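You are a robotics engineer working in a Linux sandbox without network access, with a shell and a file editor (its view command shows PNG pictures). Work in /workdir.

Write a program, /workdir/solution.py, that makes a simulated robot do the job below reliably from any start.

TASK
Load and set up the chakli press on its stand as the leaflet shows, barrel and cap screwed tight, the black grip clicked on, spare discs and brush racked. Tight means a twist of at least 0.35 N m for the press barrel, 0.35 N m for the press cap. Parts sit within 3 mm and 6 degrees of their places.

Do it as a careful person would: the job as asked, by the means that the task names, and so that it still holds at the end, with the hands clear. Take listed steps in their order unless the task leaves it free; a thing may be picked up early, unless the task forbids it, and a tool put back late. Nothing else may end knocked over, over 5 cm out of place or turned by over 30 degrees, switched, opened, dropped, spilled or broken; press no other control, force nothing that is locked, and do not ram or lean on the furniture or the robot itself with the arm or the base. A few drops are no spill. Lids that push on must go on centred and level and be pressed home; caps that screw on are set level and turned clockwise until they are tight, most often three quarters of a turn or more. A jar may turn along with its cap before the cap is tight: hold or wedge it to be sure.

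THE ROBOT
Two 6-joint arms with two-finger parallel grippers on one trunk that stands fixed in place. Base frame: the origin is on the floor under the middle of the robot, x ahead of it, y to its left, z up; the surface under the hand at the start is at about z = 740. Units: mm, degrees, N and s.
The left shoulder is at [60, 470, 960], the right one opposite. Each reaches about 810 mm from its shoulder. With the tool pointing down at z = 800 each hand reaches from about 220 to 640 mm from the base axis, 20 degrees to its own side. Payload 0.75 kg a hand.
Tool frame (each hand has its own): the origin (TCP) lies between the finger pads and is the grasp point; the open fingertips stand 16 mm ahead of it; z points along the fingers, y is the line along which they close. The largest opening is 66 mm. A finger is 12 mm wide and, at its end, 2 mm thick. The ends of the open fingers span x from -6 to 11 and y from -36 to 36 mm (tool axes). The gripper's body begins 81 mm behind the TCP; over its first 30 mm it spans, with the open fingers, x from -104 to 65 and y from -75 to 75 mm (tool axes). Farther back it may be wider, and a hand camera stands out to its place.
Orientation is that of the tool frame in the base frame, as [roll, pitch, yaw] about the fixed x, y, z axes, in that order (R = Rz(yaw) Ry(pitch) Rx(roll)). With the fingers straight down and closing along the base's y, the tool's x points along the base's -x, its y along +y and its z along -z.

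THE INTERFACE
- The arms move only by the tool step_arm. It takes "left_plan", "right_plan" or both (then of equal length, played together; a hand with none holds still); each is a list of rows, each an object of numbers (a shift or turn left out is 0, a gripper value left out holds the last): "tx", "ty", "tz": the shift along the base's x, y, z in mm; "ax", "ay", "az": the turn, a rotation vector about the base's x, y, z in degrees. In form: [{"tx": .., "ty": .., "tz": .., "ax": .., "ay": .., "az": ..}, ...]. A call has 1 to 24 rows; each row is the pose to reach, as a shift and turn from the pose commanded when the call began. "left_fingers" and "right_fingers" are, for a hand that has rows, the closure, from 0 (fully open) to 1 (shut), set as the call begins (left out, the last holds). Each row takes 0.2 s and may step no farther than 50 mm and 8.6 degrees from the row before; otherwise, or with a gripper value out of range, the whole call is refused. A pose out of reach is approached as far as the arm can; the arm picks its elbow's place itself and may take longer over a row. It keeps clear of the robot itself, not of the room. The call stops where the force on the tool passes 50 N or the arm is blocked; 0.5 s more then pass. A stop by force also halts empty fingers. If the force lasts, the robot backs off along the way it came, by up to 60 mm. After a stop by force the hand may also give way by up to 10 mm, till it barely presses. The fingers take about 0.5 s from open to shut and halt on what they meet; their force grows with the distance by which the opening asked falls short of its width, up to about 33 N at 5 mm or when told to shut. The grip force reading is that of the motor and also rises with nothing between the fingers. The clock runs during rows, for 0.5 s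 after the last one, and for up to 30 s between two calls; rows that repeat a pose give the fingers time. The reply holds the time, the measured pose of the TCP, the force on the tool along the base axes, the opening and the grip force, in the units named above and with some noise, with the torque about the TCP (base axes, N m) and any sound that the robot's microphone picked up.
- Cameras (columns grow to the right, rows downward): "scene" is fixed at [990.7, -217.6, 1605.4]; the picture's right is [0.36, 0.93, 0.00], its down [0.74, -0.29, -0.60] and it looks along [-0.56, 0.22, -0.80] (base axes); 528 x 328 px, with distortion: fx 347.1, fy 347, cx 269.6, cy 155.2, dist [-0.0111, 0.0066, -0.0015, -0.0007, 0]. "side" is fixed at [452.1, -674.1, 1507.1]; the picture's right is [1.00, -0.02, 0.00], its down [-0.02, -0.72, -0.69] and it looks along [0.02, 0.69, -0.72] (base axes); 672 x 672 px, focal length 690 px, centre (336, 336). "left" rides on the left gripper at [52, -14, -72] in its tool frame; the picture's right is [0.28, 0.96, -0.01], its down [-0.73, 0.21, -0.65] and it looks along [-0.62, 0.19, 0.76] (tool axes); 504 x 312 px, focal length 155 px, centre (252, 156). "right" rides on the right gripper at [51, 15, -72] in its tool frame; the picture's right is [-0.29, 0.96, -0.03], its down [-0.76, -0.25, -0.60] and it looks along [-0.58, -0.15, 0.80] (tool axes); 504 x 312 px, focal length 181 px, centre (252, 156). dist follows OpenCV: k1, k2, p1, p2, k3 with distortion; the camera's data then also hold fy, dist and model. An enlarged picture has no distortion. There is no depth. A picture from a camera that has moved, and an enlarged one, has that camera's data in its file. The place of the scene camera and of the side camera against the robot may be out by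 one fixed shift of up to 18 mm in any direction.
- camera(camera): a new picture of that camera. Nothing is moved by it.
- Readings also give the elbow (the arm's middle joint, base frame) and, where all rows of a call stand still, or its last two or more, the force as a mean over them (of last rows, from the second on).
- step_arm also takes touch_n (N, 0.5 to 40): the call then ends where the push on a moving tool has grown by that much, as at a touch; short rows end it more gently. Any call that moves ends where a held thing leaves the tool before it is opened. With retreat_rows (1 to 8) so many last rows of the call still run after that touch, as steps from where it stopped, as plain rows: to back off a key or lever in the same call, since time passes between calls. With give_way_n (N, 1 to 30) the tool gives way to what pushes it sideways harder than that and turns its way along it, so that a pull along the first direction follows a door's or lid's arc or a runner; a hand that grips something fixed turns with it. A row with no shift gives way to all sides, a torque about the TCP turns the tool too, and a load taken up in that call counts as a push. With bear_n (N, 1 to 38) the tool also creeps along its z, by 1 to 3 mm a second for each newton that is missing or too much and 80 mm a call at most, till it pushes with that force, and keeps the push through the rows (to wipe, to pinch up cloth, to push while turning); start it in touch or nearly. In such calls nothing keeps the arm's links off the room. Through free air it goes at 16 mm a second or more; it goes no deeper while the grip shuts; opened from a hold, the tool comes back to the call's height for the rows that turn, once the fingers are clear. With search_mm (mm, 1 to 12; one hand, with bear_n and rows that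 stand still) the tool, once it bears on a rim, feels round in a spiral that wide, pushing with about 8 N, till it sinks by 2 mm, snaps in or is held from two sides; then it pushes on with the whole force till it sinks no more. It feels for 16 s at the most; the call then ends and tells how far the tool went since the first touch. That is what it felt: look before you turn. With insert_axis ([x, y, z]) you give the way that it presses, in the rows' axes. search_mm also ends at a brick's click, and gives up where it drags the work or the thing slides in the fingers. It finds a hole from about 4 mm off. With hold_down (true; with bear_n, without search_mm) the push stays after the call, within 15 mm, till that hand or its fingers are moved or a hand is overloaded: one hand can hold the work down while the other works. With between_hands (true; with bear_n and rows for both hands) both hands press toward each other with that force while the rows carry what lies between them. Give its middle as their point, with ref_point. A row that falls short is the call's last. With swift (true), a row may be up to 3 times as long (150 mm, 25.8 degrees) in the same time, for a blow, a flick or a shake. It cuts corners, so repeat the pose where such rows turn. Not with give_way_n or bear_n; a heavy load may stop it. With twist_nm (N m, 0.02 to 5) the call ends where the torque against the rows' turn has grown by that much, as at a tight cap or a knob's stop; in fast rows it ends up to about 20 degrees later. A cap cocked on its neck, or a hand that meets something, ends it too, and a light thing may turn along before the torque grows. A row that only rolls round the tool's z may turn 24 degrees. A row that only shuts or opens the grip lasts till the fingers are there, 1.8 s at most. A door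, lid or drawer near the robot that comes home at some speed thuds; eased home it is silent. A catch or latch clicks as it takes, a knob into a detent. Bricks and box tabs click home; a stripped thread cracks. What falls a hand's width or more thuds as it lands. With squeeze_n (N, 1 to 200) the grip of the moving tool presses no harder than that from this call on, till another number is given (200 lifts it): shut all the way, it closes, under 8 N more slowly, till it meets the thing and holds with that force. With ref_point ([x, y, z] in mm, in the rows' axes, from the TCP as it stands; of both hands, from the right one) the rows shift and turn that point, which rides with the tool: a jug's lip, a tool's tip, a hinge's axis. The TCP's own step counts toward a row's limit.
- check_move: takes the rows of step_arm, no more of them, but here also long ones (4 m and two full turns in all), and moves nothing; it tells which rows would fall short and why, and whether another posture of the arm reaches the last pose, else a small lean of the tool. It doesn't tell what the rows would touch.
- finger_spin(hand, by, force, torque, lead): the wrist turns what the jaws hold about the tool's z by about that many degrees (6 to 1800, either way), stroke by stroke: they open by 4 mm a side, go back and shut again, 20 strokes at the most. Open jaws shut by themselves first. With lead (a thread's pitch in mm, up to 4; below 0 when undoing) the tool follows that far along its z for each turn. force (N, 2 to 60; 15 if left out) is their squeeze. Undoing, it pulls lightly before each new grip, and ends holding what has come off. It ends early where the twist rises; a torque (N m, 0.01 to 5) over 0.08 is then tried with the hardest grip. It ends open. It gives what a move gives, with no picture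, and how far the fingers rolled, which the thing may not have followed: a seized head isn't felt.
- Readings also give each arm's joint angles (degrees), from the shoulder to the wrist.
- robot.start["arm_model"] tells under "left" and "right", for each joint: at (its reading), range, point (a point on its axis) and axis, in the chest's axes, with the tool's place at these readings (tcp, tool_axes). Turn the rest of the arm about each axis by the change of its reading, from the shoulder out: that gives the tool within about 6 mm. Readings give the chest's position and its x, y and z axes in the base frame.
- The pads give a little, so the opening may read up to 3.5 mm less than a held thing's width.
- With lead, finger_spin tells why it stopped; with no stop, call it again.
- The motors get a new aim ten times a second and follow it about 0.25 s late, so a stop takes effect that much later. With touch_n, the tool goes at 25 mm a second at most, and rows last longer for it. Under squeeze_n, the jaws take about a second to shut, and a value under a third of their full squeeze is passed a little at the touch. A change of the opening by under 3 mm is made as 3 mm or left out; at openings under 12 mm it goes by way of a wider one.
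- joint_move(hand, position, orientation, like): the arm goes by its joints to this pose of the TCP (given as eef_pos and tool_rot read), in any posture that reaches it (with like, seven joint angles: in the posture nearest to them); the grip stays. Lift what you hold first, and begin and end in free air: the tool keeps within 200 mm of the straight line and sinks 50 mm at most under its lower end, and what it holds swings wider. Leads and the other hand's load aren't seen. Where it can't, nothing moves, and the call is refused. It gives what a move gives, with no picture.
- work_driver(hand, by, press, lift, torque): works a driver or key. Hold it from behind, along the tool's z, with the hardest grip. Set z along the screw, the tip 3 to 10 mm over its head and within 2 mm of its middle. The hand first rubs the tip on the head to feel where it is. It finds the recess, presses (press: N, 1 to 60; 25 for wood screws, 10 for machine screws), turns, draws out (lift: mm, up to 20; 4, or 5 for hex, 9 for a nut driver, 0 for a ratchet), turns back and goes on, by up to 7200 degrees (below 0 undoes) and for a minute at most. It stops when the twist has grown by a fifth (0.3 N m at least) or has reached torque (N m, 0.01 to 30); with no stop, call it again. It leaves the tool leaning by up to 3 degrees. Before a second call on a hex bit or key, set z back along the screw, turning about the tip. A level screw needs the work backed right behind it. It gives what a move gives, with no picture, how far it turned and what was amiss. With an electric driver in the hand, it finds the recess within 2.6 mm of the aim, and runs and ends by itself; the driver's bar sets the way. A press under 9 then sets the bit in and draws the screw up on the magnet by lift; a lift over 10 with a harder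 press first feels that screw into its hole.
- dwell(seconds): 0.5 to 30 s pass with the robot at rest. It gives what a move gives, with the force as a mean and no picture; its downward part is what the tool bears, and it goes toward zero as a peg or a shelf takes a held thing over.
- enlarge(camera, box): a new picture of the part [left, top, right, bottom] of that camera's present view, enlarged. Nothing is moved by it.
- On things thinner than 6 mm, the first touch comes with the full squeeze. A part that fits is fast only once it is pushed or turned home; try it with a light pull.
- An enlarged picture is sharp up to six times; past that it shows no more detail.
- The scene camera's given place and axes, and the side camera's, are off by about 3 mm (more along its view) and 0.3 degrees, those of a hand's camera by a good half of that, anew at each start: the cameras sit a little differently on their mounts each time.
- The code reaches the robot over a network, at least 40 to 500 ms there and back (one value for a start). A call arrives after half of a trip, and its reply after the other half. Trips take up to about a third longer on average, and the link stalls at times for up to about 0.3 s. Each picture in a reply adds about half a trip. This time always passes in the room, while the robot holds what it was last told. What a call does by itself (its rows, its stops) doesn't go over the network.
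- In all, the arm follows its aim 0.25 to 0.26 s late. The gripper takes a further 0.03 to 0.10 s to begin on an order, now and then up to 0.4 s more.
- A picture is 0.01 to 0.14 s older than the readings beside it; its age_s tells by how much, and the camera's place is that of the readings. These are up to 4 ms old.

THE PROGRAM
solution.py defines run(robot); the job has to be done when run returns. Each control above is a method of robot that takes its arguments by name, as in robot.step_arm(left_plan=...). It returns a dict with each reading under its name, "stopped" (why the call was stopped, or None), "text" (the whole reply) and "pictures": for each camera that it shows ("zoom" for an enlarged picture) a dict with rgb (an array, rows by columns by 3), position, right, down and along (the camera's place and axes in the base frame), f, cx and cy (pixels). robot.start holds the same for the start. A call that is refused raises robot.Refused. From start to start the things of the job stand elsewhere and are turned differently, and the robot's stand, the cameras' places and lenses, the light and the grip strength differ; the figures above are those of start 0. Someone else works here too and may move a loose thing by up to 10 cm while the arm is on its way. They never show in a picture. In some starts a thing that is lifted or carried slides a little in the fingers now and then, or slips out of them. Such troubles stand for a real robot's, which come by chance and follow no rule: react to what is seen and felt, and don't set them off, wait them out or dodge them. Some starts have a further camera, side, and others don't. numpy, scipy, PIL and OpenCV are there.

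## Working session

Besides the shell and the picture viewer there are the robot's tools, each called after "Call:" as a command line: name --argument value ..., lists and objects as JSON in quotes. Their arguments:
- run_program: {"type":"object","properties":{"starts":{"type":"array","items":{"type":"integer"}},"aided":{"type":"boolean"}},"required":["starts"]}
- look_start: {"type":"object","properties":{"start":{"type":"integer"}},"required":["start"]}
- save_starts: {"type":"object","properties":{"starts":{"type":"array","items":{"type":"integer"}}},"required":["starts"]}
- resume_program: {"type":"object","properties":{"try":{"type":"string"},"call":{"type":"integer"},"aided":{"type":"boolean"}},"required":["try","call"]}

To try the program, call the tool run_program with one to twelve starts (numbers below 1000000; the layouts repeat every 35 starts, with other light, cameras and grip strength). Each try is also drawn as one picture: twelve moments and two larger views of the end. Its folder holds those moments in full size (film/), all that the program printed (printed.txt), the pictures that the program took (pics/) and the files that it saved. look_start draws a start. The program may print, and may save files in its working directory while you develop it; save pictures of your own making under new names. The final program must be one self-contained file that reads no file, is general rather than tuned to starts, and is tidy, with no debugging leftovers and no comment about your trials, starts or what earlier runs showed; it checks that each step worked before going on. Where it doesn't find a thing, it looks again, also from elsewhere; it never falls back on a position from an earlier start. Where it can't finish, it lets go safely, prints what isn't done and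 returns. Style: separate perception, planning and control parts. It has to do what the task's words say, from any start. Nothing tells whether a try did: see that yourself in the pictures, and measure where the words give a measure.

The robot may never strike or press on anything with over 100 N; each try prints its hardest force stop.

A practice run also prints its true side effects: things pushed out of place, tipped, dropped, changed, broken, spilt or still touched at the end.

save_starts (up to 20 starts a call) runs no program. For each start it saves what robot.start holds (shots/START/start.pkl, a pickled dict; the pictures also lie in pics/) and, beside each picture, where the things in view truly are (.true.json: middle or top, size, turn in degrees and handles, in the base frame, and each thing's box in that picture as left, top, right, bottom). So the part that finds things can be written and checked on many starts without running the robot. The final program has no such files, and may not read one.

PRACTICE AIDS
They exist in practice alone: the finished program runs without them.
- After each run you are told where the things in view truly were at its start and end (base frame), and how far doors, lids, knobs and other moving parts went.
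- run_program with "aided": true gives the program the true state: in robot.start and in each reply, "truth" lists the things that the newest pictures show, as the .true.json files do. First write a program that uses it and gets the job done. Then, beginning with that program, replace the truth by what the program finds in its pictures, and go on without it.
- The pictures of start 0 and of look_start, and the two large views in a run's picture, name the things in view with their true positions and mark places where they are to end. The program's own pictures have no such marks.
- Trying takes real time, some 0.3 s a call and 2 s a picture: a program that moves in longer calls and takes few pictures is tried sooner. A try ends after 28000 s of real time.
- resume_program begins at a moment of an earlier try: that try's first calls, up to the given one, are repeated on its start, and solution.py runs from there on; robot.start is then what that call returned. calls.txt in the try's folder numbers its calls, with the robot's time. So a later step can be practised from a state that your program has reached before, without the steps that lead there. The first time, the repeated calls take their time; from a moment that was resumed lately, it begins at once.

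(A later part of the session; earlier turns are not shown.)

```bash
cd /workdir && cat src/g_planning.py src/h_control.py
```

```text
# ============================================================================ planning

TRUNK = rectangle(0, 195, -700, 700, 880)   # the top of the robot's trunk, with the room that the arms leave round it


def box_points(x0, x1, y0, y1, z0, z1, step=16):
    axes = [np.linspace(a, b, int((b - a) / step) + 2) for a, b in ((x0, x1), (y0, y1), (z0, z1))]
    points = np.stack(np.meshgrid(*axes), axis=-1).reshape(-1, 3)
    return points[((points == [x0, y0, z0]) | (points == [x1, y1, z1])).any(axis=1)]


@functools.lru_cache(maxsize=80)
def hand_points(gap, side):
    """Points all over a hand with its fingers and camera, in the tool's frame."""
    fingers = [(x, sign * (gap / 2 + y), TIP - back) for sign in (1, -1)
               for back in (0, 5, 10, 16, 23, 31, 40, 50, 60, 70, 85)
               for x in np.linspace(max(-0.6 - 0.36 * back, -26), 30 if back > 50 else 9 + 0.21 * back, 2 + back // 20)
               for y in (0.09 * back, min(1 + 0.44 * back, 29))]
    return np.vstack([fingers, box_points(-39, 39, -79, 79, -108, -77), box_points(-108, -46, -26, 26, -150, -85),
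                      box_points(34, 69, -11 * side - 20, -11 * side + 20, -95, -56),
                      box_points(-50, 50, -50, 50, -245, -108, 25)])


class Relief:
    """The height of all that stands on the table, on a grid, spread sideways by each of some margins."""

    CELL, CORNER, SIZE = 2.0, np.array([60.0, -800.0]), (440, 800)
    MARGINS = (2, 6, 16)

    def __init__(self, scene, *without, more=()):
        self.heights = np.full(self.SIZE, scene.table, np.float32)
        solids = [TRUNK, *scene.boards, *scene.holders, *more]
        solids += [solid for part in scene.known(*without) for solid in part.solids()]
        for corners in sorted(solids, key=lambda corners: corners[:, 2].max()):
            outline = cv2.convexHull(np.stack(self.cells(corners)[::-1], axis=1))
            cv2.fillConvexPoly(self.heights, outline, float(corners[:, 2].max()))
        self.spread = [cv2.dilate(self.heights, self.disk(margin)) for margin in self.MARGINS]
        if scene.boards:
            self.spread[1:] = np.maximum(self.spread[1:], self.leaflet(scene))

    def cells(self, points):
        cells = ((points[..., :2] - self.CORNER) / self.CELL + 0.5).astype(np.int32)
        return cells[..., 0].clip(0, self.SIZE[0] - 1), cells[..., 1].clip(0, self.SIZE[1] - 1)

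    def disk(self, radius):
        return cv2.getStructuringElement(cv2.MORPH_ELLIPSE, (2 * round(radius / self.CELL) + 1,) * 2)

    def leaflet(self, scene):
        """A slope that covers the leaflet, which leans back behind the boards."""
        x, y = np.indices(self.SIZE, np.float32) * self.CELL + self.CORNER[:, None, None]
        foot = np.mean([board[:, 0].max() for board in scene.boards]) + 20
        between = np.abs(y - np.vstack(scene.boards)[:, 1].mean()) < 280
        return scene.table + np.clip(x - foot, 0, 260) * between

    def overlap(self, points, margin):
        """How far each set of points has to rise to be clear of the relief with that margin (an index)."""
        return (self.spread[margin][self.cells(points)] - points[..., 2]).max(axis=-1)

    def crowding(self, points):
        """A cost for each set of points that comes near the relief; endless where it cuts in."""
        tight, near, wide = (self.overlap(points, margin) for margin in range(3))
        return np.where(tight > 0.5, np.inf, np.clip(near + 2, 0, 5) * 0.5 + np.clip(wide + 4, 0, 15) * 0.06)

    def flat_spots(self, spots, radius):
        """Those spots round which the surface is bare and level."""
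        cells = self.cells(spots)
        high, low = (spread(self.heights, self.disk(radius))[cells] for spread in (cv2.dilate, cv2.erode))
        return spots[(high - low < 0.5) & (np.abs(high - spots[:, 2]) < 2.9)]


def opening(hold, scale):
    return min(WIDEST, hold.width * scale + (-16 if hold.inside else 12 if hold.width < 6 else 20))


@dataclass
class Move:
    """One pick and place. `grasp` is the tool's pose in the part's frame; a `stopover` is a place on the way."""
    cost: float
    arm: object = None
    hold: Hold = None
    grasp: np.ndarray = None
    stopover: np.ndarray = None


class Planner:
    """Chooses arms, holds, stopovers and ways through the air."""

    def __init__(self, scene, arms):
        self.scene, self.arms = scene, arms

    @staticmethod
    def tool_costs(arm, tools, gap, relief):
        """What it costs an arm to bring its tool down to each of these poses."""
        chain = arm.chain
        above = chain.within_reach(shift(Z * 30) @ tools, 5)
        costs = (chain.strain(chain.solve(tools)) + chain.strain(chain.solve(above))) / 2
        costs += (np.degrees(np.arccos(np.clip(-tools[..., 2, 2], -1, 1))) / 45) ** 2
        costs += np.where(np.abs(tools[..., 2, 1]) > 0.3, np.inf, 0)
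        able = np.isfinite(costs)
        if relief is not None and able.any():
            costs[able] += relief.crowding(carry_all(tools[able], hand_points(round(gap), arm.side)))
        return costs

    def hold_costs(self, part, pose, relief):
        """The costs of having a part at a pose, by arm, hold and symmetry of the part."""
        return np.array([[self.tool_costs(arm, pose @ part.symmetries @ hold.tool(part.scale),
                                          opening(hold, part.scale), relief) + hold.cost / 2
                          for hold in part.kind.holds] for arm in self.arms])

    def best_move(self, part, picks, places, stopover=None):
        costs = picks + places.min(axis=-1, keepdims=True)
        arm, hold, symmetry = np.unravel_index(costs.argmin(), costs.shape)
        hold = part.kind.holds[hold]
        return Move(costs.min(), self.arms[arm], hold, part.symmetries[symmetry] @ hold.tool(part.scale), stopover)

    def move(self, part, goal):
        """The next move that brings a part to a pose: straight there or, where that is much better, to a stopover."""
        relief = Relief(self.scene, part)
        picks, places = (self.hold_costs(part, pose, relief) for pose in (part.pose, goal))
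        best = self.best_move(part, picks, places)

        def by_way_of(stopover, obstacles):
            there = self.hold_costs(part, stopover, obstacles)
            move = self.best_move(part, picks, there, stopover)
            move.cost += self.best_move(part, there, places).cost + 3
            return move

        if best.cost > 6:
            handy = sorted(self.stopovers(part, relief), key=lambda stopover: by_way_of(stopover, None).cost)[:5]
            best = min([best] + [by_way_of(stopover, relief) for stopover in handy], key=lambda move: move.cost)
        return best

    def best_alike(self, arm, goal):
        """Of the turns that leave a held part the same, the one that suits the hand best at a goal."""
        tools = goal @ arm.load.symmetries @ arm.grasp
        gap, relief = opening(arm.hold, arm.load.scale), Relief(self.scene, arm.load)
        costs = np.min([self.tool_costs(arm, shift(Z * up) @ tools, gap, relief) + up for up in (0, 4)], axis=0)
        costs += np.abs(arm.chain.solve(tools) - arm.q).max(axis=-1) / 300
        return arm.load.symmetries[costs.argmin()] if np.isfinite(costs.min()) else None

    def free_spots(self, relief, radius):
        """Places on the table and the boards where nothing stands, the handiest first."""
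        scene = self.scene
        spots = scene.ground(grid(260, 560, -400, 400, 12)).reshape(-1, 3)
        usable = (carry(inverse(scene.edge), spots)[:, 0] > radius + 25) & (spots[:, 2] < scene.table + BOARD_HEIGHT + 1)
        chosen = []
        for spot in sorted(relief.flat_spots(spots[usable], radius), key=lambda spot: abs(spot[1]) + 0.5 * spot[0]):
            if all(length(spot - other) > 55 for other in chosen):
                chosen.append(spot)
        return chosen[:14]

    def stopovers(self, part, relief):
        """Free places where a part can be stood: for a spare disc, the empty slots."""
        scene = self.scene
        if part.kind is DISC:
            seats = [scene.stand.pose @ disc_seat(slot, scene.scale) for slot in SLOTS]
            return [seat for seat in seats
                    if all(length(other.centre - carry(seat, part.middle)) > 10 for other in scene.known())]
        spots = self.free_spots(relief, np.linalg.norm(part.shape.corners[:, :2], axis=1).max() + 10)
        return [shift(spot) @ turn(Z * yaw) @ part.resting() for spot in spots
                for yaw in np.arange(0, part.kind.period or 1, 60)]

    def clearing(self, part, stand_move):
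        """The move that takes a part out of the way of the stand."""
        relief = Relief(self.scene, part)
        top = self.scene.stand.solids()[0]
        later = Relief(self.scene, part, more=[np.r_[top, top + stand_move]])
        picks = self.hold_costs(part, part.pose, relief)
        return min([Move(np.inf)] + [self.best_move(part, picks, self.hold_costs(part, stopover, later), stopover)
                                     for stopover in self.stopovers(part, later)], key=lambda move: move.cost)

    def resting_place(self, arm):
        """A free place for a held part, in the pose of rest that the hand can give it with the least tilting."""
        part = arm.load
        spots = self.free_spots(Relief(self.scene, part), np.ptp(part.shape.corners, axis=0).max() / 2 + 10)
        tilt = angle_between(part.pose[:3, 2], Z)
        for rest in [*sorted({rest for rest, _ in part.kind.rests}, key=lambda rest: abs(rest - tilt)), tilt]:
            for spot in sorted(spots, key=lambda spot: length(spot - arm.chain.shoulder)):
                for yaw in range(0, 360, 30):
                    place = shift(spot) @ turn(Z * yaw) @ part.resting(rest)
                    if self.best_alike(arm, place) is not None:
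                        return place
        return None

    def brace(self, rod, crown):
        """For the click: an arm and its pose to pinch the rod from the side, the other and its pose on the crown."""
        relief = Relief(self.scene, *(self.scene.part(kind) for kind in (PLUNGER, CAP, GRIP)))
        pitches, ways = np.meshgrid([10, 15, 20, 26], np.arange(0, 360, 6))
        pinches = np.array([shift(rod + Z * (3 - 0.2 * (pitch - 10))) @ turn(Z * way) @ turn(X * 180)
                            @ turn(Y * (90 - pitch)) @ shift([0.55, 0, 7 - TIP])
                            for pitch, way in zip(pitches.flat, ways.flat)])
        presses = np.array([shift(crown) @ turn(Z * way) @ DOWN @ shift([-4.25, 0, -TIP]) for way in ways[:, 0]])
        options = []
        for holder, presser in (self.arms, self.arms[::-1]):
            holding = sum(self.tool_costs(holder, pinches @ shift(-Z * back), WIDEST, relief) for back in (0, 60))
            pinch = pinches[(holding := holding + pitches.ravel() / 4).argmin()]
            pressing = self.tool_costs(presser, presses, 0, relief) + 2 * presses[:, :3, 0] @ pinch[:3, 2]
            options.append((holding.min() + pressing.min(), holder, pinch, presser, presses[pressing.argmin()]))
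        return min(options, key=lambda option: option[0])

    def vantages(self, arm, point):
        """Two poses of a tool from which its camera sees a point closely, from different sides."""
        distances, ways = np.array([175, 215, 270]), np.arange(0, 360, 20)
        poses = np.array([[shift(point) @ turn(Z * way) @ turn(-Y * 14) @ DOWN @ shift(-arm.mount[:3, 3] - SIGHT * far)
                           for far in distances] for way in ways])
        relief = Relief(self.scene)
        costs = self.tool_costs(arm, poses, arm.gap, relief) + self.tool_costs(arm, shift(-Z * 20) @ poses, arm.gap, relief)
        costs += distances / 25 + np.abs(arm.chain.solve(poses) - arm.q).max(axis=-1) / 150
        for part in self.scene.known(self.scene.stand):
            if 30 < length((part.centre - point)[:2]) < 120:
                eyes = carry_all(inverse(part.pose) @ poses[:, 0], arm.mount[None, :3, 3])[:, 0]
                costs += [6 * part.shape.hides(carry(inverse(part.pose), point)[None], eye) for eye in eyes]
        poses, costs = poses[np.arange(len(ways)), costs.argmin(axis=1)], costs.min(axis=1)
        pairs = np.add.outer(costs * 1.01, costs) + np.maximum(120 - np.abs(wrap(np.subtract.outer(ways, ways))), 0) / 8
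        return [poses[i] for i in np.unravel_index(pairs.argmin(), pairs.shape) if np.isfinite(costs[i])]

    def stand_cost(self, pose):
        """How badly the stand stands for the work: one hand must come straight over the press, the other near it."""
        def distances(point):
            return [length((carry(pose, point * self.scene.scale) - arm.chain.shoulder)[:2]) for arm in self.arms]
        near, far = sorted(distances(POCKET))
        cost = (max(near - 525, 0) / 12) ** 2 + (max(far - 570, 0) / 35) ** 2
        for part, slot in zip(self.scene.parts, SLOTS):
            if part.pose is not None and not part.mounted:
                cost += (max(distances(slot)[int(part.centre[1] * self.arms[0].side < 0)] - 570, 0) / 80) ** 2
        return cost

    def stand_shift(self):
        """The best shift of the stand along the table, and the loose parts that are in its way."""
        scene = self.scene
        loose = [part for part in scene.known(scene.stand) if not part.mounted]
        x, y = STAND_HALF * scene.scale
        rim = carry(scene.stand.pose, box_points(-x, x, -y, y, 0, 0, 10))
        relief = Relief(scene, *scene.known())
        room = cv2.distanceTransform((relief.heights < scene.table + 1).astype(np.uint8), cv2.DIST_L2, 5) * relief.CELL
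        options = [(self.stand_cost(scene.stand.pose) - 2, np.zeros(3), [])]
        for move in grid(-260, 20, -140, 140, 10).reshape(-1, 3):
            way = rim + np.linspace(0, 1, 12)[:, None, None] * move
            gaps = room[relief.cells(way)].min(axis=1)
            if gaps.min() < min(gaps[0] - 1, 10) or carry(inverse(scene.edge), way[-1])[:, 0].min() < 12:
                continue
            swept = Hull(way[0] + Z * 200, way[-1] + Z * 200, way[0] - Z * 50, way[-1] - Z * 50)
            blockers = [part for part in loose if swept.distance(np.vstack(part.solids())).min() < 5]
            cost = self.stand_cost(shift(move) @ scene.stand.pose) + length(move) / 70 + 4 * len(blockers)
            options.append((cost + 12 / (gaps[-1] + 1), move, blockers))
        return min(options, key=lambda option: option[0])[1:]

    def route(self, arm, goal, clearance=14):
        """Postures that lead an arm to a pose: up as far as needed, across by the joints, and down."""
        chain = arm.chain
        ends = np.array([arm.q, chain.solve(goal)])
        postures = np.linspace(*ends, int(np.abs(np.diff(ends, axis=0) / [1.5, 2, 2, 4, 3, 6]).max()) + 2)
        poses = chain.pose(postures)
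        points = hand_points(round(arm.gap), arm.side)
        if arm.load:
            points = np.r_[points, carry(inverse(arm.grasp), arm.load.shape.thinned(150).creases[:, :3])]
        lifts = Relief(self.scene, arm.load).overlap(carry_all(poses, points), 2) + clearance
        if not arm.load:
            from_ends = np.linalg.norm(poses[:, None, :2, 3] - poses[[0, -1], :2, 3], axis=-1).min(axis=1)
            lifts = np.maximum(lifts, self.scene.table + np.minimum(60 + 2 * from_ends, 135) - poses[:, 2, 3])
        apart = np.abs(np.subtract.outer(*[np.arange(len(lifts))] * 2))
        poses[:, 2, 3] += np.maximum((lifts - 6 * np.maximum(apart - 2, 0)).max(axis=1), 0)
        lifted = chain.solve(chain.within_reach(poses, 22))
        lifted = np.clip(postures + wrap(lifted - postures), chain.low + 3, chain.high - 3)
        return np.vstack([straight(chain, arm.pose, poses[0]), lifted, straight(chain, poses[-1], goal)])


def disc_seat(slot, scale):
    return shift((slot + Z * 9) * scale) @ turn(Y * 90) @ shift(-Z * 1.2 * scale)


DOWN = turn(Y * 180)
SIGHT = turn(-Y * 13)[:3, 2]    # in the tool's frame, the middle of the hand camera's free view


def viewpoint(arm, point, distance, yaw=0.0, lean=0.0):
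    """A pose of the tool from which its camera sees a point; it leans outward as far as the arm's reach asks."""
    outward = turn(Z * heading(point - arm.chain.shoulder))
    poses = np.array([shift(point) @ outward @ turn(-Y * (lean + more)) @ turn(Z * yaw) @ DOWN
                      @ shift(-arm.mount[:3, 3] - SIGHT * distance) for more in range(-15, 70, 3)])
    costs = arm.chain.strain(arm.chain.solve(poses)) + np.abs(np.arange(-15, 70, 3)) / 6
    return poses[costs.argmin()] if np.isfinite(costs.min()) else None


def parking(arm):
    outward = turn(Z * 20 * arm.side)
    return shift(arm.chain.shoulder + carry(outward, [300, 0, 40])) @ outward @ DOWN


def backed_off(arm, tool, distance):
    """A pose of the tool drawn back from another, between straight up and straight back."""
    return arm.chain.within_reach(shift(unit(0.5 * Z - tool[:3, 2]) * distance) @ tool, 24)


# ============================================================================ control

ROW_TIME = 0.2
ROW_KEYS = ("tx", "ty", "tz", "ax", "ay", "az")
STIFFNESS = np.array([1.5, 4.5, 4.5, 1.0, 1.2, 0.17])   # N m for each degree that a joint trails its command


class Mishap(Exception):
    """Something went otherwise than planned; the step can be tried again."""


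class Stuck(Exception):
    """The job cannot go on."""


class Lag:
    """Learns how far each joint stays behind its command: by its load and by the way that it last turned."""

    def __init__(self):
        # per joint: constant, times load, times direction, times direction and load
        self.terms = np.array([[0, 0, 0.12, 0], [0, -0.13, 0.28, 0.056], [0, -0.10, 0, 0.07],
                               [0, -0.8, 0, 0], [0, -0.55, 0.11, 0], [0, 0, 0.08, 0]], float)
        self.spread = np.array([np.diag([0.08, s, 0.08, s]) ** 2 for s in (0, 0.02, 0.02, 0.3, 0.2, 0.3)])

    @staticmethod
    def features(load, direction):
        return np.stack([np.ones_like(load), load, direction, direction * np.abs(load)], axis=-1)

    def predict(self, load, direction):
        return (self.features(load, direction) * self.terms).sum(axis=-1)

    def learn(self, load, direction, lag, joints):
        for j in joints:
            f = self.features(load, direction)[j]
            self.spread[j] += np.diag([0.004, 0, 0.004, 0]) ** 2
            gain = self.spread[j] @ f / (f @ self.spread[j] @ f + 0.22 ** 2)
            self.terms[j] += gain * (lag[j] - f @ self.terms[j])
            self.spread[j] -= np.outer(gain, f @ self.spread[j])


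class Arm:
    """One arm with its gripper and camera. Postures and poses are the true ones, as far as calibration knows."""

    def __init__(self, robot, name):
        self.robot, self.name = robot, name
        self.chain = Chain(robot.start["arm_model"][name], robot.start[f"{name}_eef_pos"])
        self.side = np.sign(self.chain.shoulder[1])
        self.offsets = np.zeros(6)
        self.read(robot.start)
        self.lens = View(robot.start["pictures"][name])
        self.mount = inverse(self.pose) @ self.lens.pose
        self.command = self.measured
        self.command_known = False
        self.direction = np.zeros(6)
        self.lag = Lag()
        self.load = self.hold = None    # the part in the hand, and how it was taken
        self.grasp = None               # the tool's pose in that part's frame

    def read(self, reply):
        def value(key):
            return np.array(reply[f"{self.name}_{key}"], float)
        q = value("joint angles")[JOINTS] * self.chain.signs
        roll, pitch, yaw = value("tool_rot")
        pose = shift(value("eef_pos")) @ turn(Z * yaw) @ turn(Y * pitch) @ turn(X * roll)
        miss = np.r_[difference(pose, self.chain.pose(q)), np.zeros(6)]
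        weights = np.repeat([0.4, 1, 1], [3, 3, 6])
        slopes = np.r_[self.chain.jacobian(q), np.eye(6)] * weights[:, None]
        self.measured = q + np.linalg.lstsq(slopes, miss * weights, rcond=None)[0]
        self.gap, self.force, self.torque = float(value("finger_gap")), value("ft_force"), value("ft_torque")

    @property
    def q(self):
        return self.measured + self.offsets

    @property
    def pose(self):
        return self.chain.pose(self.q)

    def call(self, control, **arguments):
        reply = getattr(self.robot, control)(**arguments)
        self.read(reply)
        return reply

    def send(self, commands, **options):
        """Run one row for each commanded posture."""
        for batch in np.array_split(commands, -(-len(commands) // 24)):
            start = self.chain.pose(self.command)
            rows = [dict(zip(ROW_KEYS, difference(pose, start).round(3).tolist())) for pose in self.chain.pose(batch)]
            reply = self.call("step_arm", **{f"{self.name}_plan": rows}, **options)
            self.command = batch[-1]
            if reply["stopped"]:
                self.forget_command()
                if "twist_nm" not in options:
                    raise Mishap(f"the {self.name} arm was stopped: {reply['stopped']}")
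                break
        return reply

    def forget_command(self):
        """After the robot has set the command by itself, take it to be where the arm rests."""
        self.direction = np.zeros(6)
        self.command = self.commands_for(self.q, self.direction)
        self.command_known = False

    def commands_for(self, postures, directions):
        return postures - self.offsets + self.lag.predict(self.chain.weight_torques(postures), directions)

    def follow(self, path, speed, rest=1, learn=True, push=0.0, **options):
        """Move through postures that lie close together, easing in and out, and pushing down with a force."""
        before = self.q
        postures = timed(self.chain, np.vstack([before, path]), speed)
        directions = []
        for step in np.diff(np.vstack([before, postures]), axis=0):
            self.direction = np.where(np.abs(step) > 0.04 / len(postures), np.sign(step), self.direction)
            directions.append(self.direction)
        commands = self.commands_for(postures, np.array(directions))
        if push:
            commands, learn = commands + self.chain.torques(postures[-1], -Z * push) / STIFFNESS, False
        reply = self.send(short_steps(self.chain, [self.command, *commands, *[commands[-1]] * rest]), **options)
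        note("lag", self.name, self.q, self.direction, self.command - self.measured, postures[-1], self.q - before, speed, self.command_known and learn)  # DEV
        if np.abs(self.q - postures[-1]).max() > 3.5:
            self.command_known = False
        if learn and self.command_known:
            moved = np.flatnonzero((self.q - before) * self.direction > 0.08)
            self.lag.learn(self.chain.weight_torques(self.q), self.direction, self.command - self.measured, moved)
        return reply

    def jump(self, q):
        """Go to a posture in free air by the joints, which also tells where the command stands."""
        self.direction = np.sign(q - self.q)
        command = self.commands_for(q, self.direction)
        m = self.chain.pose(command)
        angles = np.degrees([np.arctan2(m[2, 1], m[2, 2]), -np.arcsin(m[2, 0]), np.arctan2(m[1, 0], m[0, 0])])
        like = np.insert(command * self.chain.signs, 2, 0)
        reply = self.call("joint_move", hand=self.name, position=m[:3, 3].tolist(), orientation=angles.tolist(),
                          like=like.tolist())
        self.command, self.command_known = command, not reply["stopped"]

    def line_to(self, pose, speed, **options):
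        return self.follow(straight(self.chain, self.pose, pose), speed, **options)

    def exert(self, pose, push=0.0, twist=0.0):
        """Push down (N) and twist clockwise (N m) on what keeps the tool at a pose; with neither, relax there."""
        q, self.direction = self.chain.solve(pose), np.zeros(6)
        command = self.commands_for(q, self.direction) + self.chain.torques(q, -Z * push, -Z * twist) / STIFFNESS
        return self.send(short_steps(self.chain, [self.command, (self.command + command) / 2, command]))

    def look(self, points=None, margin=0):
        """A picture by the hand's camera, enlarged to what lies within a margin (mm) of some points."""
        camera, size = self.pose @ self.mount, self.lens.size
        middle, half = size / 2, size / 2
        if points is not None:
            seen = carry(inverse(camera), np.reshape(points, (-1, 3)))
            pixels = self.lens.project(np.r_[seen + (X + Y) * margin, seen - (X + Y) * margin]).clip(0, size)
            half = size / 2 * max((np.ptp(pixels, axis=0) / size).max(), 1 / 5)
            middle = np.clip((pixels.min(axis=0) + pixels.max(axis=0)) / 2, half, size - half)
        box = np.r_[middle - half, middle + half].round().astype(int).tolist()
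        view = View(self.robot.enlarge(camera=self.name, box=box)["pictures"]["zoom"])
        view.joints, view.gap = self.measured, self.gap
        return self.seat(view)

    def seat(self, view):
        """Give one of this arm's pictures its camera's pose, as well as that is known now."""
        view.pose = self.chain.pose(view.joints + self.offsets) @ self.mount
        view.blockers = [(fingers_shape(round(view.gap)), inverse(self.mount), 1.0)]
        return view

    def set_gap(self, gap, rows=2, **options):
        closure = float(np.clip(1 - gap / WIDEST, 0, 1))
        return self.send(np.tile(self.command, (rows, 1)), **{f"{self.name}_fingers": closure}, **options)


def straight(chain, start, end):
    """Postures along the straight way between two poses."""
    six = difference(end, start)
    count = int(max(length(six[:3]) / 8, length(six[3:]) / 4)) + 1
    return chain.solve(chain.within_reach([nudged(start, six * (i + 1) / count) for i in range(count)], 18))


def row_lengths(chain, postures, longest, widest):
    """The steps between postures, counted in rows of the given length (mm) and turn (degrees)."""
    poses = chain.pose(postures)
    steps = np.array([difference(b, a) for a, b in zip(poses, poses[1:])])
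    return np.maximum(np.linalg.norm(steps[:, :3], axis=1) / longest, np.linalg.norm(steps[:, 3:], axis=1) / widest)


def timed(chain, path, speed):
    """One posture for each row along a path, at this speed (mm/s) between a slow start and a slow end."""
    lengths = row_lengths(chain, path, speed * ROW_TIME, min(7.0, speed / 8))
    marks = np.r_[0, np.cumsum(np.maximum(lengths, np.abs(np.diff(path, axis=0)).max(axis=1) / 10) + 1e-9)]
    rows = np.arange(int(marks[-1] + min(2.2, 2.5 * marks[-1])) + 1)
    pace = np.minimum(1, np.minimum((rows + 1) / 2, (rows[::-1] + 0.5) / 3.2))
    return np.array([np.interp(np.cumsum(pace) / pace.sum() * marks[-1], marks, joint) for joint in path.T]).T


def short_steps(chain, commands):
    """The commands after the first, with more put in where a row would step too far."""
    commands = np.array(commands)
    counts = row_lengths(chain, commands, 48, 8.3).astype(int) + 1
    return np.vstack([np.linspace(a, b, n + 1)[1:] for a, b, n in zip(commands, commands[1:], counts)])
```

```bash
cd /workdir && cat src/i_looking.py src/f_scene.py
```

```text
# ============================================================================ control: moving and looking

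class Scout:
    """Moves the hands through free air and keeps the scene up to date with their cameras."""

    def __init__(self, robot):
        self.arms = [Arm(robot, name) for name in ("left", "right")]
        self.scene = self.planner = self.active = None

    def travel(self, arm, goal, speed=200):
        """Bring a tool to a pose, with the other arm out of the way."""
        if self.active not in (None, arm):
            self.park()
        self.active = arm
        path = self.planner.route(arm, goal) if self.planner else np.linspace(arm.q, arm.chain.solve(goal), 20)
        arm.follow(path, speed)
        if not arm.command_known or length((arm.pose - goal)[:3, 3]) > 9:
            say("resync", arm.command_known, difference(arm.pose, goal))  # DEV
            arm.jump(path[-1])

    def park(self):
        if self.active:
            arm = self.active
            self.travel(arm, parking(arm))
            arm.jump(arm.chain.solve(parking(arm)))
            self.active = None

    def view_from(self, arm, pose, points=None, margin=0):
        self.travel(arm, pose)
        return arm.look(points, margin)

    def get_bearings(self):
        """Calibrate both arms on the stand, then find everything else."""
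        for arm in self.arms:
            arm.jump(arm.chain.solve(parking(arm)))
        for _ in range(3):
            calibration = Calibration(self.arms)
            if all(self.calibrate(arm, calibration) for arm in self.arms):
                break
        else:
            raise Stuck("the stand was not found")
        note("cal", calibration.stand, calibration.scale, {a.name: (a.offsets, a.mount) for a in self.arms})  # DEV
        views = self.survey()
        self.scene = Scene(calibration.stand, calibration.scale)
        self.scene.chart(views)
        self.planner = Planner(self.scene, self.arms)
        note("survey", None)  # DEV
        if not self.recognise(views):
            self.find_missing()
        self.scene.note_holders()
        note("scene", self.scene.boards, self.scene.edge, [p.pose for p in self.scene.parts])  # DEV

    def calibrate(self, arm, calibration):
        def add_view(point, distance, yaw, lean, margin):
            pose = viewpoint(arm, point, distance, yaw, lean)
            return pose is not None and calibration.add_stand(arm, self.view_from(arm, pose, point, margin))

        self.travel(arm, shift([480, arm.side * 400, 930]) @ DOWN)
        views = []
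        for gap in (20, WIDEST):
            arm.set_gap(gap)
            views.append(arm.look(arm.pose[:3, 3], gap / 2 + 14))
        calibration.add_fingers(arm, views)
        for y, yaw in ((0, 40), (120, 0), (-120, 70)):
            if calibration.stand is None:
                add_view(np.array([460, y, TABLE_ROUGHLY]), 380, yaw * arm.side, 0, 190)
        if calibration.stand is None:
            return False
        stations = [(400, 0, 40), (260, 0, 0), (240, 80, 0), (240, 155, 0), (230, 0, 30), (240, -80, 0), (240, -155, 0)]
        return sum(add_view(calibration.stand[:3, 3], *station, 115) for station in stations) >= 5

    def survey(self, yaw=0):
        """Pictures of the whole table from above."""
        views = []
        for arm in sorted(self.arms, key=lambda arm: arm is not self.active):
            for y, rows in ((140, (280, 400, 520, 640)), (420, (640, 520, 400, 280))):
                for x in rows:
                    spot = np.array([x, y * arm.side, TABLE_ROUGHLY + 20])
                    pose = viewpoint(arm, spot, 360, yaw - heading(spot - arm.chain.shoulder))
                    if pose is not None:
                        views.append(self.view_from(arm, pose, spot, 135))
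        return views

    def handier(self, point, bonus=0):
        """The arm that is nearer to a point, with a bonus (mm) for the one that is at work."""
        return min(self.arms, key=lambda arm: length(point - arm.chain.shoulder) - bonus * (arm is self.active))

    def inspect(self, *parts):
        """See the stand, and parts on it from two sides. Tells whether they all show about where they should."""
        scene, centre = self.scene, parts[0].centre
        arm = self.handier(centre, 60)
        views = []
        for pose in self.planner.vantages(arm, centre):
            self.travel(arm, pose)
            if not views and not self.see_stand(arm.look(np.vstack(scene.stand.solids())), 8):
                self.refind_stand()
                raise Mishap("the stand has moved")
            views.append([arm.look(np.vstack(part.solids()), 8) for part in parts])
        for part, own in zip(parts, zip(*views)):
            found = scene.refine(part, own)
            if not found.good:
                return False
            part.pose = found.pose
        return bool(views)

    def views_of(self, point, distance, stations, margin):
        """Pictures of a point from several (yaw, lean)."""
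        arm = self.handier(point, 120)
        poses = [viewpoint(arm, point, distance, *station) for station in stations]
        return [self.view_from(arm, pose, point, margin) for pose in poses if pose is not None]

    def recognise(self, views, **area):
        """Find missing parts in pictures, with a closer look at doubtful finds. Tells whether none is missing now."""
        scene = self.scene
        scene.mirages = []
        for _ in range(4):
            known_mirages = len(scene.mirages)
            for part in sorted(scene.recognise(views, **area), key=lambda part: part.centre[1]):
                close = self.views_of(part.centre, 220, [(0, 0), (70, 25)], 60)
                found = scene.refine(part, close, 8) if close else Match(part.pose)
                if found.good and self.scene.plausible(part, found.pose):
                    part.pose = part.settled(found.pose)
                else:
                    scene.mirages.append((part.kind, part.centre))
                    part.pose = None
            if len(scene.mirages) == known_mirages:
                break
        return all(part.pose is not None for part in scene.parts)

    def find_missing(self, near=None):
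        """Search for the parts whose place is not known: round a point first, then all over the table."""
        if near is not None:
            x, y = near[:2]
            views = [view for step in ((-70, 0), (0, 70), (70, 0), (0, -70)) for view in
                     self.views_of(np.array([x + step[0], y + step[1], self.scene.table + 20]), 330, [(0, 0)], 130)]
            if self.recognise(views, area=(x - 160, x + 160, y - 160, y + 160)):
                return
        for yaw in (40, -40):
            if self.recognise(self.survey(yaw)):
                return
        raise Stuck("not found: " + ", ".join(part.name for part in self.scene.parts if part.pose is None))

    def refind(self, part, near=None):
        near = part.centre if near is None else near
        part.pose, part.mounted = None, False
        self.find_missing(near)

    def see_stand(self, view, reach=0, hidden_by=()):
        """Bring the stand's pose up to date from a picture. Tells whether it showed there."""
        scene = self.scene
        blockers = [(part.shape, part.pose) for part in {*scene.neighbours(scene.stand), *hidden_by}]
        spread = max(2, reach)
        pose, fit = fit_in_view(view, scene.stand.shape, scene.stand.pose, [spread, spread, 1.5, 0, 0, spread / 2],
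                                reach, blockers)
        show("stand", [Contour(view, scene.stand.shape, inverse(view.pose) @ pose, [(s, inverse(view.pose) @ p, .8) for s, p in blockers])], f"{fit.score:.2f}")  # DEV
        say("  see stand", fit.score, fit.counts, fit.unknowns[[0, 1, 2, 5]])  # DEV
        if fit.score < 0.5 or fit.counts[0] < 50:
            return False
        scene.move_stand(pose)
        return True

    def refind_stand(self):
        scene = self.scene
        for station in ((0, 0), (70, 10), (-70, 10)):
            for view in self.views_of(scene.stand.pose[:3, 3], 380, [station], 190):
                if self.see_stand(view, 25):
                    return
                pose, fit = spot_stand(view)
                if fit.score > 0.6:
                    scene.move_stand(shift([*pose[:2, 3], scene.stand.pose[2, 3]]) @ turn(Z * heading(pose[:, 0])))
                    if self.see_stand(view, 25):
                        return
        raise Stuck("the stand was not found")


# ============================================================================ perception: the things on the table

class Part:
    """One thing of the job, at the scale of this press."""

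    def __init__(self, kind, scale):
        self.kind, self.name, self.scale = kind, kind.name, scale
        self.shape = kind.shape.scaled(scale)
        corners = self.shape.corners
        self.middle = (corners.min(axis=0) + corners.max(axis=0)) / 2
        self.pose = None
        self.mounted = False    # whether it rides on the stand
        turns = [turn(Z * a) for a in np.arange(0, 360, kind.period or 10)]
        flips = [np.eye(4), turn(X * 180, self.middle)][:1 + kind.reversible]
        self.symmetries = np.array([a @ b for b in flips for a in turns])

    @property
    def centre(self):
        return carry(self.pose, self.middle)

    def resting(self, tilt=0, height=0):
        """Its pose when it lies with this tilt, its middle over the origin."""
        pose = turn(Y * tilt) @ shift(-self.middle)
        return shift(Z * (height - carry(pose, self.shape.corners)[:, 2].min())) @ pose

    def ways_to_lie(self, usual_only):
        for tilt, height in self.kind.rests[:1 if usual_only else None]:
            period = (180 if self.kind.reversible else 360) if tilt else self.kind.period
            for yaw in np.arange(0, period or 1, 12):
                yield turn(Z * yaw) @ self.resting(tilt, height)

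    def settled(self, pose):
        """A pose that is nearly one of rest, made exactly so."""
        for tilt, _ in self.kind.rests:
            for wanted in (tilt, 180 - tilt)[:1 + self.kind.reversible]:
                excess = angle_between(pose[:3, 2], Z) - wanted
                if abs(excess) < 3:
                    return turn(unit(np.cross(pose[:3, 2], Z)) * excess, carry(pose, self.middle)) @ pose
        return pose

    def offset(self, pose, other):
        """How far apart two poses of this part are, in mm and in degrees, its symmetries aside."""
        tilt = angle_between(pose[:3, 2], other[:3, 2])
        angle = min(tilt, 180 - tilt) if self.kind.reversible else tilt
        if self.kind.period:
            angle = min(length(difference(alike, other)[3:]) for alike in pose @ self.symmetries)
        return length(carry(pose - other, self.middle)), angle

    def solids(self):
        return [carry(self.pose, hull.corners) for hull, _ in self.shape.solids]

    def overlaps(self, pose, other, other_pose):
        def reaches_into(a, a_pose, b, b_pose):
            core = a.middle + 0.6 * (np.r_[a.shape.corners, [a.middle]] - a.middle)
            return b.shape.distance(carry(inverse(b_pose) @ a_pose, core)).min() < (8 if a.kind is b.kind else 0)
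        return reaches_into(self, pose, other, other_pose) or reaches_into(other, other_pose, self, pose)


@dataclass
class Match:
    """Where pictures put a part: `score` is the share of its edges that they bear out, `shown` their length."""
    pose: np.ndarray
    score: float = 0.0
    shown: float = 0.0

    @property
    def good(self):
        return self.score > 0.42 and self.shown > 40

    @property
    def evidence(self):
        return (self.score - 0.4) * np.sqrt(self.shown)


def match(part, pose, views, sigmas, reaches, others=(), play=0.5, axes=np.eye(3)):
    """Fit a part to pictures whose cameras may each be out by `play` mm; `others` may hide it.

    `sigmas` tell how far it may be shifted along, and turned about, the axes.
    """
    middle = carry(pose, part.middle)

    def placed(x):
        return shift(axes @ x[:3]) @ turn(axes @ x[3:6], middle) @ pose

    def sight(number, view):
        back = inverse(view.pose)
        return Sight(view, part.shape, lambda x: shift([*x[6 + 2 * number:][:2], 0]) @ back @ placed(x),
                     [(other.shape, back @ other.pose, 0.3) for other in others])

    sights = [sight(*numbered) for numbered in enumerate(views)]
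    fit = fit_edges(sights, np.r_[sigmas, [play * (len(views) > 1)] * 2 * len(views)], reaches)
    return Match(placed(fit.unknowns), fit.score, fit.counts.sum() * part.shape.spacing)


def match_held(part, view, tool, squash):
    """Fit a part that is held, perhaps squashed, and may have slid or swung between the pads."""
    flatten = tool @ np.diag([1, squash, 1, 1]) @ inverse(tool)

    def fit_from(pose):
        return match(part, pose, [view], [2, 0.5, 2, 1.5, 4, 1.5], [4, 2.5, 1.5, 1, 0.7], axes=tool[:3, :3])

    found = fit_from(flatten @ part.pose)
    if found.score < 0.62:
        swung = [turn(tool[:3, 1] * angle, carry(tool, Z * 8)) @ flatten @ part.pose for angle in range(-36, 37, 12)]
        slid = [shift(s) @ pose for pose in swung for s in likely_shifts(view, part.shape, pose, 10, 1, tool[:3, ::2])]
        found = max([found] + [fit_from(pose) for pose in slid], key=lambda other: other.evidence + (other is found))
    show("held", [Contour(view, part.shape, inverse(view.pose) @ found.pose)], f"{found.score:.2f}")  # DEV
    found.pose = inverse(flatten) @ found.pose
    found.pose = frame(found.pose[:3, 3], found.pose[:3, 1], found.pose[:3, 2])
    return found


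def best_views(part, pose, views, count=3):
    """The views that show most of a part."""
    sparse = part.shape.thinned(60)
    shares = []
    for view in views:
        seen_as = inverse(view.pose) @ pose
        contour = Contour(view, sparse, seen_as) if view.contains(view.project(carry(seen_as, part.middle)), -30) else ()
        shares.append(len(contour) and len(contour) / contour.total)
    return [views[i] for i in np.argsort(shares)[::-1][:count] if shares[i] > 0.5]


def search(part, poses, views, spots, step, count):
    """The likeliest places of a part that lies, in one of these poses, somewhere on a grid of spots."""
    sparse = part.shape.thinned(100)
    guesses = [(score, shift(spots[row, column]) @ pose) for pose in poses
               for score, row, column in summits(vote(views, sparse, pose, spots, step, 160), 3, count)]
    tried, matches = [], []
    for _, pose in sorted(guesses, key=lambda guess: -guess[0]):
        if len(tried) < count and all(length(carry(pose - p, part.middle)) > 2.5 * step
                                      or angle_between(pose[:3, 2], p[:3, 2]) > 30 for p in tried):
            tried.append(pose)
            if chosen := best_views(part, pose, views):
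                found = match(part, pose, chosen, [5, 5, 4, 6, 6, 12], [7, 4, 2.5, 1.5], play=1.0)
                found.score -= max(0.0, echo(part, found.pose, chosen) - 0.25)
                matches.append(found)
    return matches


def echo(part, pose, views):
    """How well a part also fits when slid on by its own size: so it does where only a long edge was matched."""
    size, sparse = np.ptp(part.shape.corners, axis=0).max(), part.shape.thinned(100)
    ways = [sign * way for way in (pose[:3, 2], unit(np.cross(pose[:3, 2] + 1e-3 * X, Z))) for sign in (1, -1)]
    supports = [np.concatenate([Contour(view, sparse, inverse(view.pose) @ shift(way * size) @ pose).support(0.9)
                                for view in views]) for way in ways]
    return max(support.sum() / (len(support) + 10) for support in supports)


def find_board(views, stand, side, top):
    """The board to one side of the stand: the corners of its top."""
    shape = Shape(5).prism(rectangle(-152, 152, -120, 120, -BOARD_HEIGHT), BOARD_HEIGHT)
    spots = grid(340, 580, -100, 100, 8) + [0, stand[1, 3] + side * 280, top]
    guesses = [(score, shift(spots[row, column]) @ turn(Z * yaw)) for yaw in range(-24, 25, 3)
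               for score, row, column in summits(vote(views, shape.thinned(150), turn(Z * yaw), spots, 14, 900), 2, 1)]
    boards = []
    for _, pose in sorted(guesses, key=lambda guess: -guess[0])[:4]:
        def placed(x):
            return nudged(pose, [*x[:3], 0, 0, x[3]]) @ np.diag([1 + x[4], 1 + x[5], 1, 1])
        sights = [Sight(view, shape, lambda x, back=inverse(view.pose): back @ placed(x)) for view in views]
        fit = fit_edges(sights, [20, 20, 2, 5, 0.04, 0.04], [20, 12, 6, 3, 2])
        oddness = np.maximum(np.abs(fit.unknowns[4:]) - 0.07, 0).sum()
        boards.append((fit.score - 4 * oddness, carry(placed(fit.unknowns), shape.corners[4:])))
    return max(boards, key=lambda board: board[0])[1]


def find_table_edge(views, height, things):
    """The table's near edge, as a pose whose x axis points onto the table. `things` are points known to be on it."""
    shape = Shape(8).line(-Y * 400, Y * 400)
    shape.solids.append((Hull(rectangle(1, 2, -400, 400, -2), rectangle(1, 2, -400, 400, -1)), None))
    edges = []
    for yaw in np.arange(-14, 14.1, 0.5):
        pose = turn(Z * yaw)
        nearest = carry(inverse(pose), things)[:, 0].min()
        spots = grid(nearest - 120, nearest + 10, 0, 0, 3) + Z * height
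        edges += [(score, shift(spots[row, 0]) @ pose)
                  for score, row, _ in summits(vote(views, shape, pose, spots, 4, 900), 2, 1)]
    score, pose = max(edges, key=lambda edge: edge[0])
    say("table edge", score, pose[0, 3], heading(pose[:, 0]))  # DEV
    return pose if score > 0.55 else shift([things[:, 0].min(), 0, height])


class Scene:
    """What is known of the table and of everything on it."""

    def __init__(self, stand_pose, scale):
        self.scale = scale
        self.stand = Part(STAND, scale)
        self.stand.pose = stand_pose
        self.table = stand_pose[2, 3] - STAND_HEIGHT * scale
        self.parts = [Part(kind, scale) for kind in
                      [DISC] * len(SLOTS) + [RING, STAR, BARREL, DOUGH, PLUNGER, WING, CAP, GRIP, BRUSH]]
        self.boards, self.holders, self.edge = [], [], None
        self.mirages = []       # (kind, place) of finds that a closer look did not bear out

    def part(self, kind):
        return next(part for part in self.parts if part.kind is kind)

    def known(self, *but):
        return [part for part in [self.stand, *self.parts] if part.pose is not None and part not in but]

    def move_stand(self, pose):
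        change = pose @ inverse(self.stand.pose)
        for part in self.known():
            if part.mounted or part is self.stand:
                part.pose = change @ part.pose

    def chart(self, views):
        """Find the boards and the table's edge."""
        self.boards = [find_board(views, self.stand.pose, side, self.table + BOARD_HEIGHT) for side in (1, -1)]
        self.edge = find_table_edge(views, self.table, np.vstack(self.boards + self.stand.solids()))

    def note_holders(self):
        """Mark the room that the rack, blocks and holder take under and beside the parts that came on them."""
        for part in self.known(self.stand):
            radius, height = part.kind.holder
            if radius:
                self.holders.append(polygon(radius, self.table + BOARD_HEIGHT + height, 12, centre=part.centre))

    def ground(self, spots):
        """The spots, set on the table, on a board or on the stand."""
        spots = spots * [1, 1, 0] + Z * self.table
        for corners, height in zip([self.stand.solids()[0], *self.boards], [STAND_HEIGHT * self.scale] + 2 * [BOARD_HEIGHT]):
            inside = Hull(corners + Z * 50, corners - Z * 50).distance(spots.reshape(-1, 3)) < 0
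            spots[inside.reshape(spots.shape[:-1]), 2] = self.table + height
        return spots

    def plausible(self, part, pose):
        """Whether a part could be at a pose: over the table, not sunk into it, and clear of the other parts."""
        centre = carry(pose, part.middle)
        sunk = self.ground(centre[None])[0, 2] - carry(pose, part.shape.corners)[:, 2].min()
        return (carry(inverse(self.edge), centre)[0] > 0 and sunk < 6 + 10 * (part.kind is not DISC)
                and not any(kind is part.kind and length(place - centre) < 10 for kind, place in self.mirages)
                and not any(part.overlaps(pose, other, other.pose) for other in self.known(part)))

    def recognise(self, views, area=(220, 720, -600, 620), step=5):
        """Look in the pictures for the missing parts, first as they usually lie. Returns the doubtful finds."""
        spots = self.ground(grid(*area, step))
        doubtful = []
        for usual_only, least in ((True, 0.55), (False, 0.45)):
            missing = [part for part in self.parts if part.pose is None]
            offers = []
            for part in {part.name: part for part in missing}.values():
                count = 4 + 5 * sum(other.kind is part.kind for other in self.parts)
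                offers += [(found, part.kind) for found in
                           search(part, part.ways_to_lie(usual_only), views, spots, step, count) if found.score > least]
            for found, kind in sorted(offers, key=lambda offer: -offer[0].evidence):
                part = next((part for part in missing if part.kind is kind and part.pose is None), None)
                if part and self.plausible(part, found.pose):
                    part.pose = part.settled(found.pose)
                    say("found", part.name, part.centre, part.pose[:3, 2], found.score, found.evidence)  # DEV
                    doubtful += [part] * int(found.evidence < 9)
        return doubtful

    def neighbours(self, part, *but):
        return [other for other in self.known(part, *but) if length(other.centre - part.centre) < 170]

    def refine(self, part, views, reach=0, sigmas=(3, 3, 2.5, 3, 3, 6)):
        """Fit a part to close pictures, near where it is thought to be."""
        shifts = [np.zeros(3)] + (likely_shifts(views[-1], part.shape, part.pose, reach, 2) if reach else [])
        found = max((match(part, shift(s) @ part.pose, views, sigmas, [4, 2.5, 1.5, 1], self.neighbours(part))
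                     for s in shifts), key=lambda found: found.evidence)
        show(part.name, [Contour(views[-1], part.shape, inverse(views[-1].pose) @ found.pose)], f"{found.score:.2f}")  # DEV
        say("  see", part.name, found.score, int(found.shown), carry(found.pose - part.pose, part.middle), difference(found.pose, part.pose)[3:])  # DEV
        return found
```

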